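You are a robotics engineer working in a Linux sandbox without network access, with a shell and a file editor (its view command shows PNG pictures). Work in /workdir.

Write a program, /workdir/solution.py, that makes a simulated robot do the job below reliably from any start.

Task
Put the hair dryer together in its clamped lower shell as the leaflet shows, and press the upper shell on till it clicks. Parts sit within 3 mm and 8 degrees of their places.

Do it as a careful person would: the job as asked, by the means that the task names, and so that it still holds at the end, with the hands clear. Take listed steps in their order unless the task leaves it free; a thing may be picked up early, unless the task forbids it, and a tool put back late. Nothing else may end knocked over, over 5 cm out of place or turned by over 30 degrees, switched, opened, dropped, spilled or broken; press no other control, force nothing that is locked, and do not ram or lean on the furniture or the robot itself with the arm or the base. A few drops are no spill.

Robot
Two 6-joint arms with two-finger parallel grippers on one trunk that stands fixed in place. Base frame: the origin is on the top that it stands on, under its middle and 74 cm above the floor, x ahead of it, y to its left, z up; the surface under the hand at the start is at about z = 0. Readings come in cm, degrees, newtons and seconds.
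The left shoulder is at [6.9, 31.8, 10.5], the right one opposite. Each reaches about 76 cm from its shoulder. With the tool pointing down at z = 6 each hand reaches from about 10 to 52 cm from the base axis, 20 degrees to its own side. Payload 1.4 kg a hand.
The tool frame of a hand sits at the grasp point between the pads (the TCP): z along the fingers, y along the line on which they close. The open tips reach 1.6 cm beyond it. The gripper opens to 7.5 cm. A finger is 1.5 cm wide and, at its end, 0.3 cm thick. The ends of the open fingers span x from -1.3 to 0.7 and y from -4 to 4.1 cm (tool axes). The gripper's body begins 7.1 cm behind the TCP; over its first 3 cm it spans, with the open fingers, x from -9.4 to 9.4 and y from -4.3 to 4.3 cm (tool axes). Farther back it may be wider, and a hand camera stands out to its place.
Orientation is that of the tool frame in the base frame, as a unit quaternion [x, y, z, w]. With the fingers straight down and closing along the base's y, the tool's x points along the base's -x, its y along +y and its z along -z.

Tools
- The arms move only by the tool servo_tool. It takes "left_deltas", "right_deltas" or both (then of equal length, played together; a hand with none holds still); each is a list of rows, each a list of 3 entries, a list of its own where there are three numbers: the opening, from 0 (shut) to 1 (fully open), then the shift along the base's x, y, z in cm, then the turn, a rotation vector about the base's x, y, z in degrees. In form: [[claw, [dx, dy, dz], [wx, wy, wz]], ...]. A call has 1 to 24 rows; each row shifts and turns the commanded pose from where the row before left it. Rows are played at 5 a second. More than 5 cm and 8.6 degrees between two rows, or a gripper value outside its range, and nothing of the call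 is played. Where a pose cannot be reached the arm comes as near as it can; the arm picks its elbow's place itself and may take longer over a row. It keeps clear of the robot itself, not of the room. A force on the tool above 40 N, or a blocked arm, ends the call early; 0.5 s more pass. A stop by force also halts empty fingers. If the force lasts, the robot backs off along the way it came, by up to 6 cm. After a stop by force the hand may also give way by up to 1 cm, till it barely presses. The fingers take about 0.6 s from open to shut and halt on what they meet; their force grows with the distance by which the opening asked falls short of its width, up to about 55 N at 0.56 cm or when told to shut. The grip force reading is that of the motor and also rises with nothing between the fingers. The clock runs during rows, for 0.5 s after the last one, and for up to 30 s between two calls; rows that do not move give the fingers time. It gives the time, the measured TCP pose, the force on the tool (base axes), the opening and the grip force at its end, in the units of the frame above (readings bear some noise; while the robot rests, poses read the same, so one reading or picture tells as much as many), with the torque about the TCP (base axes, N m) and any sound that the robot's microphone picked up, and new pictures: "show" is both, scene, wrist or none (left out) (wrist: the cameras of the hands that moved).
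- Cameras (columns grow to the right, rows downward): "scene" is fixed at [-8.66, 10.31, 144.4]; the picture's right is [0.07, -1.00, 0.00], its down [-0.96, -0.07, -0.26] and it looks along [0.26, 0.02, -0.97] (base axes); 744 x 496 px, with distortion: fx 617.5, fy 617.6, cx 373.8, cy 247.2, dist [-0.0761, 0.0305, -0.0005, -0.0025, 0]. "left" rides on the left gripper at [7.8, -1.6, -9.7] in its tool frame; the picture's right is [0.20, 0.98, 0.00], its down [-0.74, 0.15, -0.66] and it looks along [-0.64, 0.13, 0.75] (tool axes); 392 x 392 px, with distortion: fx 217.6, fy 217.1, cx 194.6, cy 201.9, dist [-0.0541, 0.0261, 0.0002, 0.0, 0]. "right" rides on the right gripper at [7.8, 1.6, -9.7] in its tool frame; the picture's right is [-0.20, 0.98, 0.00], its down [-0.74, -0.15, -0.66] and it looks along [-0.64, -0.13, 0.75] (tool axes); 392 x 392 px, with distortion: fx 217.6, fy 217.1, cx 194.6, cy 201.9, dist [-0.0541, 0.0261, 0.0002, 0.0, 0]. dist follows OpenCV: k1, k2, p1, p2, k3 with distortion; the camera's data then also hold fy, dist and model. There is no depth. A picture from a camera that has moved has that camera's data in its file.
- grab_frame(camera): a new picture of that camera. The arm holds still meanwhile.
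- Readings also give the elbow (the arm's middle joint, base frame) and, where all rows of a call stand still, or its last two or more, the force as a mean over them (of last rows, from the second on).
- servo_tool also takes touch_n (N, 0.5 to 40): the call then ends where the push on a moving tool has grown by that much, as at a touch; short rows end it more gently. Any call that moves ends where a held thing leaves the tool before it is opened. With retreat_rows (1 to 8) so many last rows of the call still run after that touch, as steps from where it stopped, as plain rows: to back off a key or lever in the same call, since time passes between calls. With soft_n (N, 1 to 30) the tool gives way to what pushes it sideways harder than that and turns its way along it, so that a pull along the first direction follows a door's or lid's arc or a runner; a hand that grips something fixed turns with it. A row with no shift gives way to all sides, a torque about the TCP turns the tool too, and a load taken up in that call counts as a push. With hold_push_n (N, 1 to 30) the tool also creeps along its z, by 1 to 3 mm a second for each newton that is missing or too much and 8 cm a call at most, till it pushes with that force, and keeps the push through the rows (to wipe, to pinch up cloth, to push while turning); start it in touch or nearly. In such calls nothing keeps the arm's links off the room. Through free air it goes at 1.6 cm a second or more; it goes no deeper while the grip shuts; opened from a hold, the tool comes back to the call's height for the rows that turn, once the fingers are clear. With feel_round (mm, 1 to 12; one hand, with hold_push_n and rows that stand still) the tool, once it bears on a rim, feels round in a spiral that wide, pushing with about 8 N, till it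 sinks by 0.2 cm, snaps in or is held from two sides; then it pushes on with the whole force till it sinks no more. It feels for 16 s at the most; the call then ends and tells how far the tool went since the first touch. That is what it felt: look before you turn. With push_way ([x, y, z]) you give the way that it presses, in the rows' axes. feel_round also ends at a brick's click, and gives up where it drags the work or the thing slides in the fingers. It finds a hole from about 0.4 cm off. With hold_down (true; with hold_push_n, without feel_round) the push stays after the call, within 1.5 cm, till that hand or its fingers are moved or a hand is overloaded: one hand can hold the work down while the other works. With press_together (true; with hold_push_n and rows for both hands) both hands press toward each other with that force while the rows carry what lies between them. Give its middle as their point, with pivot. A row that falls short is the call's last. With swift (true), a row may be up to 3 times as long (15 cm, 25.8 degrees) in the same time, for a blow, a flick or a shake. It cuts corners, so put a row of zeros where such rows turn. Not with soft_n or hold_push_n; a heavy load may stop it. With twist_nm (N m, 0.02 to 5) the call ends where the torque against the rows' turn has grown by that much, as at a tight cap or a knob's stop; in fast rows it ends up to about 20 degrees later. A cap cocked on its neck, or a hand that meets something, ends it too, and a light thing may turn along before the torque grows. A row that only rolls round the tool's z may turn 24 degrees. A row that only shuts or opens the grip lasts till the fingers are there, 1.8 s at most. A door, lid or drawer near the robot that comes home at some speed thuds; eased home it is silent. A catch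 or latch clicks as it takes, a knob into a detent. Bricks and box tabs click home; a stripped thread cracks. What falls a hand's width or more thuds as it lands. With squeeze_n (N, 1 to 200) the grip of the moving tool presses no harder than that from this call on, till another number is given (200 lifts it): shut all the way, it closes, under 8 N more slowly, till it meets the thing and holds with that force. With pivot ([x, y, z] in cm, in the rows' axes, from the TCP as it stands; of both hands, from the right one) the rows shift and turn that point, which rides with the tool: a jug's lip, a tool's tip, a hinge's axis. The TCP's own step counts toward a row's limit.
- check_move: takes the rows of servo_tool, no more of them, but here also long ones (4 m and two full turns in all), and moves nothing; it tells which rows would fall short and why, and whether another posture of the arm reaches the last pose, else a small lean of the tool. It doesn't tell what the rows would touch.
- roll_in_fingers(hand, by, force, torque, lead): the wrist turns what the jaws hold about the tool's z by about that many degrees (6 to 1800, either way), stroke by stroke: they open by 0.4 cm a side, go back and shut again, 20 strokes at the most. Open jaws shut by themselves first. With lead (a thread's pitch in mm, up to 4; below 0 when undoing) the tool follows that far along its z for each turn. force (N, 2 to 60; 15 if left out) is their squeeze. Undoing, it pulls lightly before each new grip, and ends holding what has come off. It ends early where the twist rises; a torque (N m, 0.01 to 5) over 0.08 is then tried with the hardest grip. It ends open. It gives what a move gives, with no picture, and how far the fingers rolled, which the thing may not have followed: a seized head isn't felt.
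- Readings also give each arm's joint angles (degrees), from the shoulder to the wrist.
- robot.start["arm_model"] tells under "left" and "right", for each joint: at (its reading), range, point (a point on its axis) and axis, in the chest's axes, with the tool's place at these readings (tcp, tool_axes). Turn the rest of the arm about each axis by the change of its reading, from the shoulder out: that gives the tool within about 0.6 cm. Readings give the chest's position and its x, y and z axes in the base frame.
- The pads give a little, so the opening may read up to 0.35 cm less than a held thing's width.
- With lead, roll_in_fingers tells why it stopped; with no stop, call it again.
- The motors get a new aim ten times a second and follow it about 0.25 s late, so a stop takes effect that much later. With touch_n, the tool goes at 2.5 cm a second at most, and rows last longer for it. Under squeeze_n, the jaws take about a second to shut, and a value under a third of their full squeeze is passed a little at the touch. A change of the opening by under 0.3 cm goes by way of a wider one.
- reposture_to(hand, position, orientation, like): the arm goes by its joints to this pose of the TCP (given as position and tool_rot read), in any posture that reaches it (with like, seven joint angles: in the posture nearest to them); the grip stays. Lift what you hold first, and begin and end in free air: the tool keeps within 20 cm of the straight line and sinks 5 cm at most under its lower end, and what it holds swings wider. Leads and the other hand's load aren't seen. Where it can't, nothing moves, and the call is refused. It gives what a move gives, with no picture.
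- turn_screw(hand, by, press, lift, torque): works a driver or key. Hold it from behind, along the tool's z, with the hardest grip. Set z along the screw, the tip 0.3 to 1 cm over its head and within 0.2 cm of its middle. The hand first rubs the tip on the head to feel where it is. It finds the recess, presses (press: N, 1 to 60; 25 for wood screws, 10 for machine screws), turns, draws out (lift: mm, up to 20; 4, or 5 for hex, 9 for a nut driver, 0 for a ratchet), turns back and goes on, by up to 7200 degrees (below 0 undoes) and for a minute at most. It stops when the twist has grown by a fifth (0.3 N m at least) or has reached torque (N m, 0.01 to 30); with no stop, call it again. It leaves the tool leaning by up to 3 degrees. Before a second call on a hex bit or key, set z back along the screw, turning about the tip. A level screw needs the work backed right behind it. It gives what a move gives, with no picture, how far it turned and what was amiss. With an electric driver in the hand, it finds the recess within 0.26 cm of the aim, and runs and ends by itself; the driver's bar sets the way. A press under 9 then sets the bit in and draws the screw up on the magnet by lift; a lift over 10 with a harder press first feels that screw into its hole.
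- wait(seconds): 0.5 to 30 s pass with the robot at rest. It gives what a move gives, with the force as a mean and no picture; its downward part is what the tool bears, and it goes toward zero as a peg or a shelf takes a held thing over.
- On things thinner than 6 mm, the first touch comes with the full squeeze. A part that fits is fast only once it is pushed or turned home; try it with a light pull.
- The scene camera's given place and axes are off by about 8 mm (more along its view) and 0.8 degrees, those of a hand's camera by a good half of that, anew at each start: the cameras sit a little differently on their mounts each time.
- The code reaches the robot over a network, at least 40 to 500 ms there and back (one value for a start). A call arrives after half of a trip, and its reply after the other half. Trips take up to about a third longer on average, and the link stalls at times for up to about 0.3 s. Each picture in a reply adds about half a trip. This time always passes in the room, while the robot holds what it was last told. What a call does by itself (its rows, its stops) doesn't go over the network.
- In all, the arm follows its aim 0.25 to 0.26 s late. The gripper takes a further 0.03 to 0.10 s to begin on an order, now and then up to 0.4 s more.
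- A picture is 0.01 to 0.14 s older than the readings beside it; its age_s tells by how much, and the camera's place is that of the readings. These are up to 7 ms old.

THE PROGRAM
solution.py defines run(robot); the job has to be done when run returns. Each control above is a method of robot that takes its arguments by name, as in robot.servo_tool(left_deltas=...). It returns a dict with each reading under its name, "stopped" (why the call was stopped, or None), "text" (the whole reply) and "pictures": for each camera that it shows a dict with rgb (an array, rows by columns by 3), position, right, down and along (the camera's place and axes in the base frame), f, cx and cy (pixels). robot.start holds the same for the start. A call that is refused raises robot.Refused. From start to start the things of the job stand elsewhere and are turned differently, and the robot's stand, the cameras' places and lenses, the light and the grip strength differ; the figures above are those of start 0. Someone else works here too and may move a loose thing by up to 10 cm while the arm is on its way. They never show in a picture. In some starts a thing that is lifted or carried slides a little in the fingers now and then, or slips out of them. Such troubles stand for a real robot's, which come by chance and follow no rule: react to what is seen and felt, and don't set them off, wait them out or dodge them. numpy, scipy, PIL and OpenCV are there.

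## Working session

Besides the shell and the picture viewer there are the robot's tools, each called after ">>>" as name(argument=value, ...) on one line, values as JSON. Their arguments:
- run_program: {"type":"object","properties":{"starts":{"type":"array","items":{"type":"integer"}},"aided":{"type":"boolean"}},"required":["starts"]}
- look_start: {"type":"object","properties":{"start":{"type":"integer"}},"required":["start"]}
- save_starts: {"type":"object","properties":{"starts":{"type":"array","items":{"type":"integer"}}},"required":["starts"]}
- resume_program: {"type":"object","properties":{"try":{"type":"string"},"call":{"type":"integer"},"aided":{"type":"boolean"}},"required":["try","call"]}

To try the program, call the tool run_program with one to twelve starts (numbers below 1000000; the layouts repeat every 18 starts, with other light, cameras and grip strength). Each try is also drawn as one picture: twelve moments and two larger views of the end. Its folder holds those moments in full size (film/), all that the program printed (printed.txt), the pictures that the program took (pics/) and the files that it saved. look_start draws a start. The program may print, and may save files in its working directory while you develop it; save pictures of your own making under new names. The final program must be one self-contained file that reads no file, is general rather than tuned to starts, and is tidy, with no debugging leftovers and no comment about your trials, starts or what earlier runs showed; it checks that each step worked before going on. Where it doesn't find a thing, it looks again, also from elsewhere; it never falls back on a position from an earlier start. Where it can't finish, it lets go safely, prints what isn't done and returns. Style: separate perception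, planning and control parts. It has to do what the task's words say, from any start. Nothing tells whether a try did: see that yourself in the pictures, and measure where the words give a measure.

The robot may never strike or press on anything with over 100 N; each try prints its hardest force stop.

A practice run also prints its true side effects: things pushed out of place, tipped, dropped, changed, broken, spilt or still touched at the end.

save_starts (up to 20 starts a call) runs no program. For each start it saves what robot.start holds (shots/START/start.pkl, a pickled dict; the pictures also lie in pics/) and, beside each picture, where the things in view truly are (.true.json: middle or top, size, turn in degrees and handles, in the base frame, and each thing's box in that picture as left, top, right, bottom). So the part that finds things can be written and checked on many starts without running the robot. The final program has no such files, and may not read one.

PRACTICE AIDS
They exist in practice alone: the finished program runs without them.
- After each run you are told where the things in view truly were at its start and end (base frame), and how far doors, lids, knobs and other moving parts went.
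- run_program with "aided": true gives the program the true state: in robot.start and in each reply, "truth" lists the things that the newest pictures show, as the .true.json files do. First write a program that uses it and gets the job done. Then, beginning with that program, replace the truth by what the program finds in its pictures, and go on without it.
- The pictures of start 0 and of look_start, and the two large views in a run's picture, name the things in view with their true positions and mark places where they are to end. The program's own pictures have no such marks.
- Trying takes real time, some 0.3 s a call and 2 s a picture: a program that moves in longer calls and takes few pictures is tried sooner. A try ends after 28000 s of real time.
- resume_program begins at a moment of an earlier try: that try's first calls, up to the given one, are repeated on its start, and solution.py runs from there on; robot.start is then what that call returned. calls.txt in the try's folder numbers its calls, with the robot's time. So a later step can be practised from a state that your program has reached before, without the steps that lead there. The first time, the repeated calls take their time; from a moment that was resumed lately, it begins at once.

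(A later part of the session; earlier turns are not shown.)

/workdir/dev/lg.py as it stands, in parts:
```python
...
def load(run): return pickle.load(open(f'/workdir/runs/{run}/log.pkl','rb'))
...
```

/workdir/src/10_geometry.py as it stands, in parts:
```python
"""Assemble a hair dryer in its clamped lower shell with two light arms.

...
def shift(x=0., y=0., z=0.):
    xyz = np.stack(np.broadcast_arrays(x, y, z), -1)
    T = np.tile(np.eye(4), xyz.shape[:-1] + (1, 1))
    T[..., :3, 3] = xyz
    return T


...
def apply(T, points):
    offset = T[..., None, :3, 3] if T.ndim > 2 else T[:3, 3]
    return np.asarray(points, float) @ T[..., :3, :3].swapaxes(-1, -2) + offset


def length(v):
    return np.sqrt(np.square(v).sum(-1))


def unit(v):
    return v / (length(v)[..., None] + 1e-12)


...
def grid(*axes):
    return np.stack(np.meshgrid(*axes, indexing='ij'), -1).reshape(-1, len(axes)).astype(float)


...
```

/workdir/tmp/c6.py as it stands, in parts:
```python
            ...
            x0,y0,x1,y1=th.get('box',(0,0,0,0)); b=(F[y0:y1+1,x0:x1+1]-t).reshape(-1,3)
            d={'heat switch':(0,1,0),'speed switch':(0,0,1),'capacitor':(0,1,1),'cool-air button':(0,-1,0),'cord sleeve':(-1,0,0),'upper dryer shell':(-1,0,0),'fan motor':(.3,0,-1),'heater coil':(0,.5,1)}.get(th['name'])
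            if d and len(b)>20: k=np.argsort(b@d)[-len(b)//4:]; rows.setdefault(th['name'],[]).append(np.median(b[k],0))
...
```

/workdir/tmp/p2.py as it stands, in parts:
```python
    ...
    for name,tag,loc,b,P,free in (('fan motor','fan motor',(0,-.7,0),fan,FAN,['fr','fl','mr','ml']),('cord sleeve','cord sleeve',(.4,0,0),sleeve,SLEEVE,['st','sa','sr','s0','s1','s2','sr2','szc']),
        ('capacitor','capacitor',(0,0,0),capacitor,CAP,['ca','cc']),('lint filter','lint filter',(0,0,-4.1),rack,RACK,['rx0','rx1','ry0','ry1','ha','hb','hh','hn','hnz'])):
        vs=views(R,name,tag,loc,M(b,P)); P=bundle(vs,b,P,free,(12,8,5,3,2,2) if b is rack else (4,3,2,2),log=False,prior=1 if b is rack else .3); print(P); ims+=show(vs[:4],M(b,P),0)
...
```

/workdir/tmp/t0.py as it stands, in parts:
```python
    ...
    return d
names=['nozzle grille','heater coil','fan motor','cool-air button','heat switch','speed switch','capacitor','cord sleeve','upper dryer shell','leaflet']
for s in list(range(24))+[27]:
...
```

View /workdir/tmp/a.png

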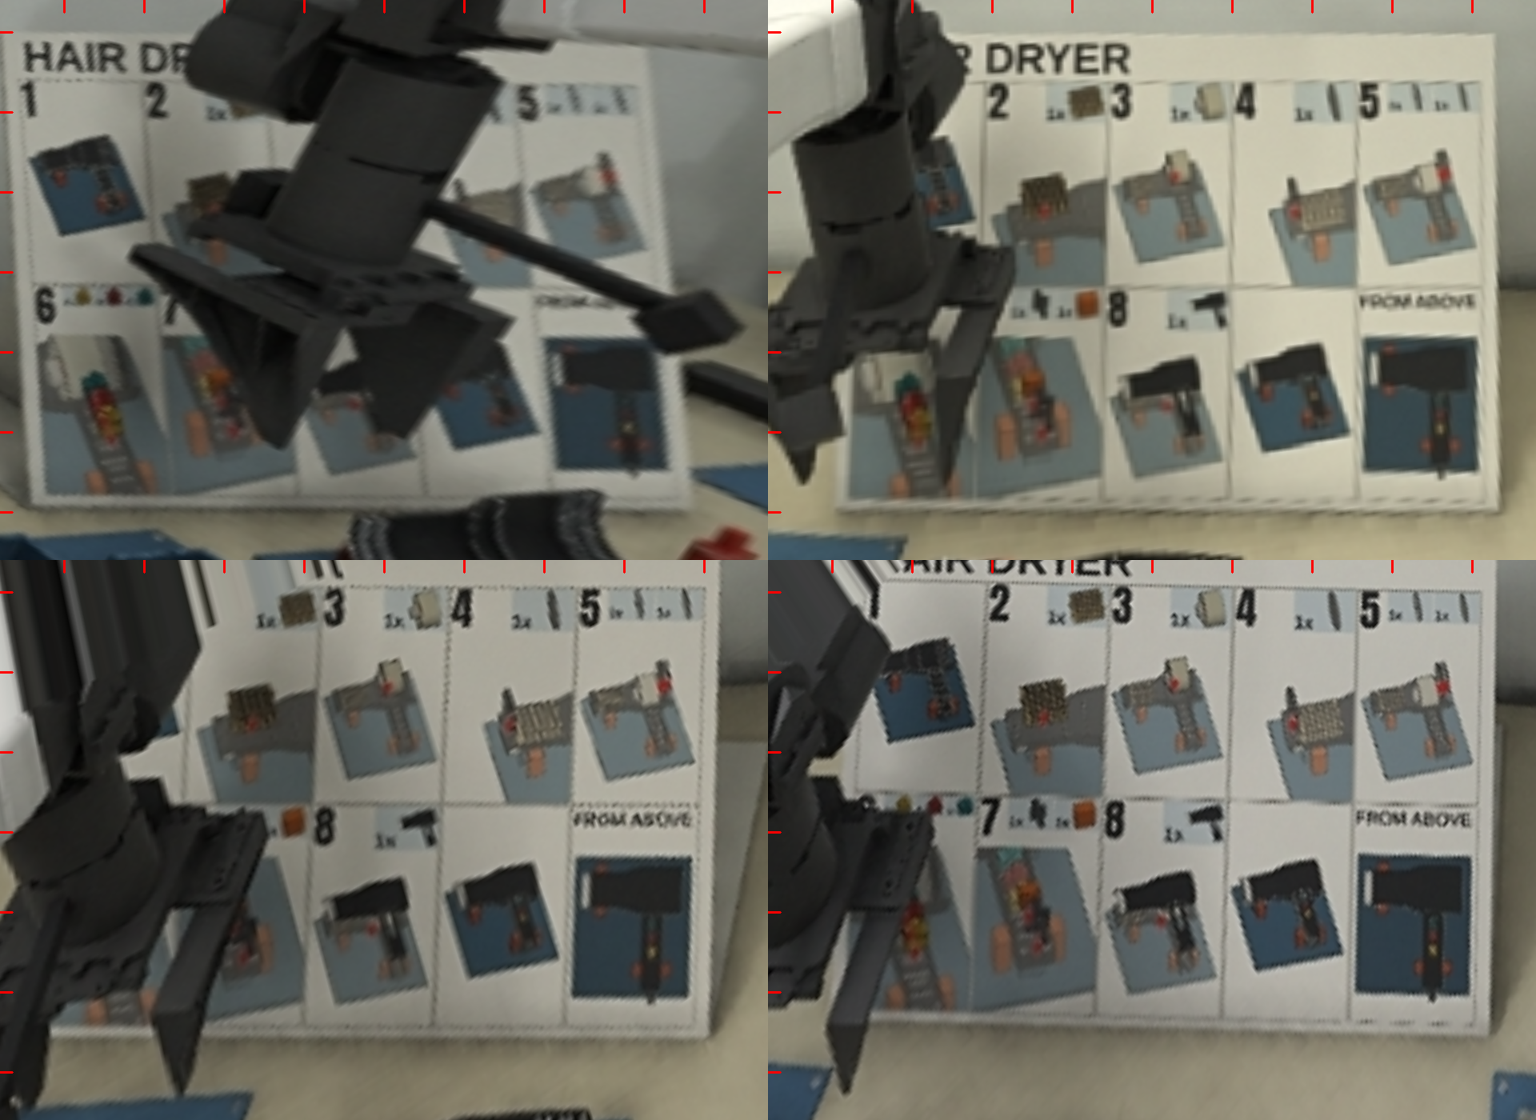

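```bash
cd /workdir && cat > src/20_shapes.py <<'E'
# ======================================================================================================================
# Shapes
# ======================================================================================================================

# Tones that a pixel can have: mean and spread of its log brightness, log red/green and log green/blue, all against
# the table's.
TONES = {
    'table': ((-.08, 0, 0), (.26, .022, .028)), 'shadow': ((-.6, .005, .02), (.25, .025, .04)),
    'pale': ((0, -.025, -.11), (.25, .025, .035)), 'grey': ((-.6, -.035, -.11), (.25, .035, .045)),
    'dark': ((-1.35, -.05, -.14), (.4, .06, .08)), 'blue': ((-.6, -.31, -.32), (.35, .075, .055)),
    'tan': ((-.75, .085, .17), (.45, .04, .08)), 'teal': ((-.75, -.7, -.16), (.45, .19, .06)),
    'red': ((-1., .82, -.02), (.45, .23, .1)), 'yellow': ((-.6, .15, .88), (.45, .07, .27)),
    'amber': ((-.6, .49, .58), (.4, .1, .2)), 'orange': ((-.9, .72, .33), (.5, .16, .17))}

# Paints of the models: colour in full light and the tones that it shows.
PAINTS = {
    'table': ((188, 184, 156), ('table', 'shadow')), 'white': ((205, 205, 195), ('pale', 'grey')),
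    'paper': ((215, 210, 195), ('pale', 'table')), 'print': ((95, 115, 125), ('blue', 'grey', 'dark')),
    'metal': ((135, 135, 135), ('grey', 'pale', 'dark')), 'grey': ((85, 85, 85), ('dark', 'grey')),
    'dark': ((62, 62, 62), ('dark',)), 'black': ((42, 42, 42), ('dark', 'grey')), 'blue': ((75, 112, 140), ('blue',)),
    'tan': ((165, 145, 95), ('tan', 'dark')), 'wire': ((75, 72, 65), ('tan', 'dark', 'grey')),
    'teal': ((50, 135, 135), ('teal',)), 'red': ((165, 45, 40), ('red',)), 'yellow': ((200, 165, 40), ('yellow',)),
    'amber': ((205, 110, 35), ('amber',)), 'orange': ((180, 75, 35), ('orange', 'amber'))}
PAINT = {name: k for k, name in enumerate(PAINTS)}
PAINT_RGB = np.array([rgb for rgb, _ in PAINTS.values()], float)
PAINT_TONES = np.array([[tone in tones for tone in TONES] for _, tones in PAINTS.values()], np.float32)


def loft(loops, paint, closed=False):
    """A solid (vertices, triangles, paint) through equally long loops of points."""
    loops = np.asarray(loops, float)
    count, size = loops.shape[:2]
    at = np.arange(count * size).reshape(count, size)
    a, b = (at, np.roll(at, -1, 0)) if closed else (at[:-1], at[1:])
    a1, b1 = np.roll(a, -1, 1), np.roll(b, -1, 1)
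    faces = [np.stack([a, a1, b1], -1).reshape(-1, 3), np.stack([a, b1, b], -1).reshape(-1, 3)]
    if not closed:
        cap = np.array([face for k in range(size // 2 - 1)
                        for face in ([k, k + 1, size - 2 - k], [k, size - 2 - k, size - 1 - k])])
        faces += [at[0][cap[:, ::-1]], at[-1][cap]]
    vertices, faces = loops.reshape(-1, 3), np.concatenate(faces)
    return vertices, faces if np.linalg.det(vertices[faces]).sum() > 0 else faces[:, ::-1], PAINT[paint]


def rectangle(xs, ys, z):
    return [(xs[i], ys[j], z) for i, j in ((0, 0), (1, 0), (1, 1), (0, 1))]


def around(half, middle=0.):
    return middle - half, middle + half


def box(xs, ys, zs, paint):
    return loft([rectangle(xs, ys, z) for z in zs], paint)


def rod(profile, paint, sides=24):
    """Solid of revolution about y; the profile holds (y, radius)."""
    a = np.arange(sides) * 2 * np.pi / sides
    return loft([np.c_[r * np.cos(a), np.full(sides, y), r * np.sin(a)] for y, r in profile], paint)


def tube(profile, wall, paint, arc=(0, 360), sides=14):
    """Wall of revolution about y; the profile holds (y, outer radius)."""
    loop = np.array([(y, r - wall) for y, r in profile] + profile[::-1])
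    full = arc == (0, 360)
    angles = np.radians(np.linspace(*arc, sides + (not full), endpoint=not full))
    return loft([np.c_[loop[:, 1] * np.cos(a), loop[:, 0], loop[:, 1] * np.sin(a)] for a in angles], paint, full)


def moved(T, *solids):
    return [(apply(T, vertices), faces, paint) for vertices, faces, paint in solids]


class Mesh:
    """Triangles of some solids, with points spread along their edges. Edges of the vague solids are not used."""

    def __init__(self, solids, vague=(), spacing=.25):
        self.solids = list(solids) + list(vague)
        starts = np.cumsum([0] + [len(vertices) for vertices, _, _ in self.solids])
        self.vertices = np.concatenate([vertices for vertices, _, _ in self.solids])
        self.faces = np.concatenate([faces + k for (_, faces, _), k in zip(self.solids, starts)])
        self.paints = np.concatenate([np.full(len(faces), paint) for _, faces, paint in self.solids])
        a, b, c = self.vertices[self.faces].swapaxes(0, 1)
        self.normals = unit(np.cross(b - a, c - a))
        self.middle = (self.vertices.min(0) + self.vertices.max(0)) / 2
        self.radius = length(self.vertices - self.middle).max()

        halves = np.sort(np.stack([self.faces, np.roll(self.faces, -1, 1)], -1).reshape(-1, 2))
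        order = np.lexsort(halves.T)
        ends, sides = halves[order[::2]], (order // 3).reshape(-1, 2)
        bend = (self.normals[sides[:, 0]] * self.normals[sides[:, 1]]).sum(1)
        start, run = self.vertices[ends[:, 0]], self.vertices[ends[:, 1]] - self.vertices[ends[:, 0]]
        used = (bend < .9999) & (ends[:, 0] < starts[len(solids)]) & (length(run) > .3 * spacing)
        count = np.where(used, np.ceil(length(run) / spacing), 0).astype(int)
        edge = np.repeat(np.arange(len(ends)), count)
        share = (np.arange(len(edge)) - (np.cumsum(count) - count)[edge] + .5) / count[edge]
        self.points = start[edge] + run[edge] * share[:, None]
        self.runs = run[edge] / count[edge, None]
        self.sides, self.sharp = sides[edge], bend[edge] < .8


@dataclass
class Block:
    """A box, or a cylinder along y, that a hand has to keep out of."""
    T: np.ndarray
    half: np.ndarray
    round: bool = False

    def placed(self, T):
        return Block(T @ self.T, self.half, self.round)

    def distance(self, points):
        p = abs(apply(inv(self.T), points))
        beyond = (np.stack([np.hypot(p[..., 0], p[..., 2]), p[..., 1]], -1) - self.half[:2] if self.round
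                  else p - self.half)
        return length(np.maximum(beyond, 0)) + np.minimum(beyond.max(-1), 0)


def block(xs, ys, zs, round=False):
    limits = np.array([xs, ys, zs], float)
    return Block(shift(*limits.mean(1)), abs(limits[:, 1] - limits[:, 0]) / 2, round)


def drum(radius, ys, z=0.):
    return block(around(radius), ys, around(radius, z), True)


@dataclass
class Pinch:
    """A way to hold a part: across `axis` through `middle`, the fingertips stopping one of `standoffs` short of it."""
    axis: str
    width: float
    standoffs: tuple
    middle: tuple = (0., 0., 0.)
    cost: float = 0.


@dataclass(eq=False)
class Thing:
    name: str
    mesh: Mesh
    blocks: list
    rests: list = field(default_factory=lambda: [shift()])   # the ways it can lie on the table, the usual one first
    seat: np.ndarray = None      # its place in the dryer
    entry: float = 0.            # how far above its place it first meets the lower shell
    pinches: tuple = ()
    reversible: bool = False     # it also fits turned by 180 degrees about z
    round: bool = False          # it also fits rolled about y


def gripper_mesh(hand, opening):
    side = 1 if hand == 'left' else -1
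    fingers = [loft([rectangle((back, front), (s * (opening / 2 + inner), s * (opening / 2 + outer)), z)
                     for z, back, front, inner, outer in FINGER], 'dark') for s in (-1, 1)]
    carriage = np.array([opening / 2 - 3.5, opening / 2 + 2.4])
    return Mesh(fingers, [box((-9.4, .9), around(4.3), (-10, -7.1), 'dark'),
                          box((-1.5, .7), side * carriage, (-7.2, -6.1), 'dark'),
                          box((-9.4, -6.5), -side * carriage, (-7.2, -6.1), 'dark')])


AXIS_Z, FLOOR_Z, PLATE_Z, TRAY_Z = 5.27, 4.05, .6, .3
BARREL = [(-5.01, 4.01), (2.3, 4.01), (4.8, 3.05), (6.5, 2.98), (11.1, 2.98)]
NOZZLE = [(11.1, 2.98), (12.45, 2.98)]
HANDLE_END, HANDLE_HALF, HANDLE_WALL = -16.63, 1.8, .255
POCKETS = {'cool-air button': (-5.62, .755, 1.162), 'heat switch': (-7.93, .755, 1.162),
           'speed switch': (-10.24, .755, 1.162), 'capacitor': (-12.76, .61, .957)}
CLAMPS = [limits for s in (-1, 1) for limits in (((-14.02, -12.09), (s * 1.89, s * 3.17), (PLATE_Z, 4.45)),
                                                 ((s * 2.85, s * 4.15), (8.29, 9.99), (PLATE_Z, 3.99)))]
DISCS = {'nozzle grille': (shift(-1, -5, 3), 2.6, 11.845, 'metal'), 'lint filter': (shift(0, 0, 4.1), 3.6, -3.115, 'white'),
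         'intake grille': (shift(0, 5, 4.1), 3.6, -4.32, 'grey')}


def lower_shell():
    plate = (-17.55, 5.45), (-6.4, 13.6), (0, PLATE_Z)
    lower, inner = (180, 360), HANDLE_HALF - HANDLE_WALL
    ribs = [tube([(y - .1, r), (y + .1, r)], .33, 'metal', lower)
            for r, ys in ((3.65, (-4.7, -3.94, -3.5, -2.73, -2.195, 2.19)), (2.64, (5.345, 11.125, 11.47, 12.22)))
            for y in ys]
    solids = [box(*plate, 'blue'), *moved(shift(z=AXIS_Z), tube(BARREL, .35, 'black', lower), *ribs),
              box((HANDLE_END, -3.8), around(inner), (3.75, FLOOR_Z), 'black'),
              box((HANDLE_END, HANDLE_END + HANDLE_WALL), around(.645), (FLOOR_Z, 4.65), 'black'),
              *(box(*clamp, 'orange') for clamp in CLAMPS)]
    for s in (-1, 1):
        solids += [box((HANDLE_END, -3.9), (s * inner, s * HANDLE_HALF), (3.75, AXIS_Z), 'black'),
                   box((HANDLE_END, HANDLE_END + HANDLE_WALL), (s * .645, s * inner), (FLOOR_Z, AXIS_Z), 'black'),
                   box(around(.1, -15.62), (s * .7, s * inner), (FLOOR_Z, 5.19), 'metal')]
    for x, a, b in POCKETS.values():
        solids.append(loft([rectangle(around(a + wall, x), around(b + wall), z)
                            for wall, z in ((0, FLOOR_Z), (0, 4.7), (.2, 4.7), (.2, FLOOR_Z))], 'metal', True))
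    blocks = [block(*plate), block(around(4.01), (-5.01, 3.6), (1.3, AXIS_Z)), block(around(3.), (3.6, 12.45), (2.3, AXIS_Z)),
              block((HANDLE_END, -4), around(HANDLE_HALF), (3.75, AXIS_Z)), *(block(*clamp) for clamp in CLAMPS)]
    return Thing('lower shell', Mesh(solids, moved(shift(z=AXIS_Z), tube(NOZZLE, .35, 'metal', lower))), blocks)


def rack():
    boxes = [((-5.5, 15.3), (-8.03, 11.), (0, TRAY_Z)), (around(2.47, -1), around(.59, -5), (TRAY_Z, 2.1)),
             *((around(3.27), around(.59, y), (TRAY_Z, 2.97)) for y in (0, 5))]
    nests = [block((7, 14), (-6.5, 9.5), (TRAY_Z, 2.))]
    return Thing('rack', Mesh([box(*limits, 'blue') for limits in boxes]), [block(*limits) for limits in boxes] + nests)


def leaflet():
    """An A3 sheet that leans back from its lower edge, with the outlines of its ten pictures."""
    pictures = [[(1.5, 22.2), (6.6, 23.3), (8.5, 18), (3.2, 17)], [(9.8, 17.6), (17, 20.5), (17, 14.1), (10.8, 14.1)],
                [(17.5, 20), (22.8, 21.5), (24.6, 16.3), (19.2, 15.2)], [(27.4, 18.4), (33, 20.5), (33, 14.1), (28.5, 14.1)],
                [(33.5, 20), (38.8, 21.5), (40.6, 16.3), (35.2, 15.2)], [(1, 1), (16.9, 1), (15, 10.7), (1, 10.7)],
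                [(17.5, 7), (23, 9.5), (24.8, 3.5), (19.3, 2.2)], [(25.4, 8.8), (31, 10.4), (32.6, 5), (27.2, 3.7)],
                [(33.5, 2.4), (40.7, 2.4), (40.7, 10.8), (33.5, 10.8)]]
    sheet = (0, .3), around(21), (0, 29.7)
    prints = [loft([[(x, 21 - u, v) for u, v in corners] for x in (-.03, .02)], 'print') for corners in pictures]
    blocks = [block((0, 2), around(21), (0, 29.7)).placed(ry(27)), block((3, 19.3), around(21), (0, 5)),
              block((8, 14), around(21), (0, 15))]
    return Thing('leaflet', Mesh(moved(ry(27), box(*sheet, 'paper'), *prints), spacing=.6), blocks)


def box_rests(low, high):
    """Lying on each of a box's faces, upright first."""
    corners = grid(*zip(low, high))
    return [shift(z=-apply(R, corners)[:, 2].min()) @ R for R in (rx(0), ry(90), ry(-90), rx(90), rx(-90), rx(180))]


def heater():
    fins = [solid for angle in (30, 90, 150) for solid in moved(ry(angle), box(around(2.6), around(2.7), around(.05), 'tan'))]
    turns = np.linspace(-3.5, 3.5, 85)
    angle = 2 * np.pi * turns - 1.57
    wire = [np.c_[(2.35 + out) * np.sin(angle), .68 * turns + along, (2.35 + out) * np.cos(angle)]
            for out, along in ((.14, 0), (0, .14), (-.14, 0), (0, -.14))]
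    rests = [shift(z=2.6) @ R for R in (ry(0), ry(20), ry(-20))] + [shift(z=2.7) @ rx(90)]
    return Thing('heater coil', Mesh(fins + [loft(np.stack(wire, 1), 'wire')]), [drum(2.6, around(2.7))], rests,
                 shift(0, 8.235, AXIS_Z), 1.3, (Pinch('y', 5.4, (.7,)), Pinch('x', 5.2, (-.9,), cost=3)), round=True)


def fan():
    mesh = Mesh([tube([(-2, 3.6), (2, 3.6)], .22, 'white', sides=36), rod([(0, 1.35), (3.2, 1.35), (3.35, 1.2)], 'metal')],
                [rod([(-1.3, 3.1), (0, 3.1)], 'orange'), rod([(-1.85, 1.1), (0, 1.1)], 'orange'),
                 rod([(0, 3.2), (1.6, 3.2)], 'wire')])
    return Thing('fan motor', mesh, [drum(3.6, around(2)), drum(1.35, (2, 3.4))],
                 [shift(z=3.6), shift(z=2) @ rx(90)], shift(z=AXIS_Z), 1.5, (Pinch('y', 4., (1.9,)),), round=True)


def disc(name):
    _, radius, y, paint = DISCS[name]
    return Thing(name, Mesh([rod([(-.2, radius), (.2, radius)], paint, 36)]), [drum(radius, around(.2))],
                 [shift(z=.2) @ rx(90)], shift(0, y, AXIS_Z), 1.5, (Pinch('y', .4, (radius - 1.,)),), round=True)


def switch(name, paint, round_knob=False):
    body, knob = (around(.7), around(1.1), around(.95)), (around(.45), around(.45), (.95, 2.15))
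    cap = moved(rx(90), rod([(.95, .45), (2.15, .45)], paint, 16)) if round_knob else [box(*knob, paint)]
    return Thing(name, Mesh([box(*body, paint), *cap], spacing=.15), [block(*body), block(*knob)],
                 box_rests((-.7, -1.1, -.95), (.7, 1.1, 2.15))[:5], shift(POCKETS[name][0], 0, FLOOR_Z + .95), .65,
                 (Pinch('y', 2.2, (.35, -.3)), Pinch('x', 1.4, (-.3,), cost=.3)), reversible=True)


def capacitor():
    body = around(.55), around(.9), around(1.05)
    return Thing('capacitor', Mesh([box(*body, 'amber')], spacing=.15), [block(*body)],
                 box_rests(*np.transpose(body))[:5], shift(POCKETS['capacitor'][0], 0, FLOOR_Z + 1.05), .65,
                 (Pinch('y', 1.8, (.3, -.3)), Pinch('x', 1.1, (-.3,), cost=.3)), reversible=True)


def sleeve():
    flange = around(.25), around(1.1), around(1.2)
    stubs = moved(rz(-90), rod([(-2.65, .43), (-.95, .61), (2.05, .61)], 'dark', 16))
    return Thing('cord sleeve', Mesh([box(*flange, 'dark'), *stubs], spacing=.15),
                 [block(*flange), drum(.6, (-2.65, 2.05)).placed(rz(-90))],
                 [shift(z=1.2), shift(z=1.22) @ ry(17), shift(z=1.22) @ ry(-17)], shift(-16.05, 0, FLOOR_Z + 1.2), 1.2,
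                 (Pinch('y', 2.2, (.2, -.4)),))


def upper_shell():
    upper, xs, slot, top = (0, 180), (HANDLE_END, -3.9), (-11., -4.9), 1.5
    inside = (xs[0] + .3, xs[1] - .3), around(HANDLE_HALF - .3)
    handle = loft([rectangle(xs, around(HANDLE_HALF), 0), rectangle(xs, around(HANDLE_HALF), top),
                   rectangle(slot, around(.6), top), rectangle(slot, around(.6), top - .3),
                   rectangle(*inside, top - .3), rectangle(*inside, 0)], 'black', True)
    mesh = Mesh([tube(BARREL, .35, 'black', upper), handle, tube(NOZZLE, .35, 'metal', upper)], spacing=.35)
    return Thing('upper shell', mesh, [drum(4., (-5.01, 3.6)), drum(3., (3.6, 12.45)), block(xs, around(HANDLE_HALF), (0, top))],
                 [shift()], shift(z=AXIS_Z), 1.9,
                 (Pinch('y', 3.6, (0.,), (-7.5, 0, .35)), Pinch('y', 3.6, (0.,), (-11, 0, .35), .5),
                  Pinch('x', 5.96, (0.,), (0, 8, .35), 2)))


LOWER_SHELL, RACK, LEAFLET, UPPER_SHELL = lower_shell(), rack(), leaflet(), upper_shell()

# In the leaflet's order.
PARTS = [heater(), fan(), disc('nozzle grille'), disc('lint filter'), disc('intake grille'),
         switch('cool-air button', 'teal', round_knob=True), switch('heat switch', 'red'), switch('speed switch', 'yellow'),
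         capacitor(), sleeve(), UPPER_SHELL]

# What belongs to the robot's stand: the post of its head and the plates under its arms.
STAND = [block(around(5.5), around(5.5), (0, 10)), block((-12, 3.5), around(3.5), (0, 90)),
         *(block(around(4, base[0]), around(10.2, base[1]), (0, .6)) for base in BASE.values())]


E
python - <<'E'
import pickle
P,_=pickle.load(open('/workdir/tmp/fix3.pkl','rb')); print(P)
E
```

```text
Traceback (most recent call last):
  File "<stdin>", line 2, in <module>
ModuleNotFoundError: No module named 'vis'
```

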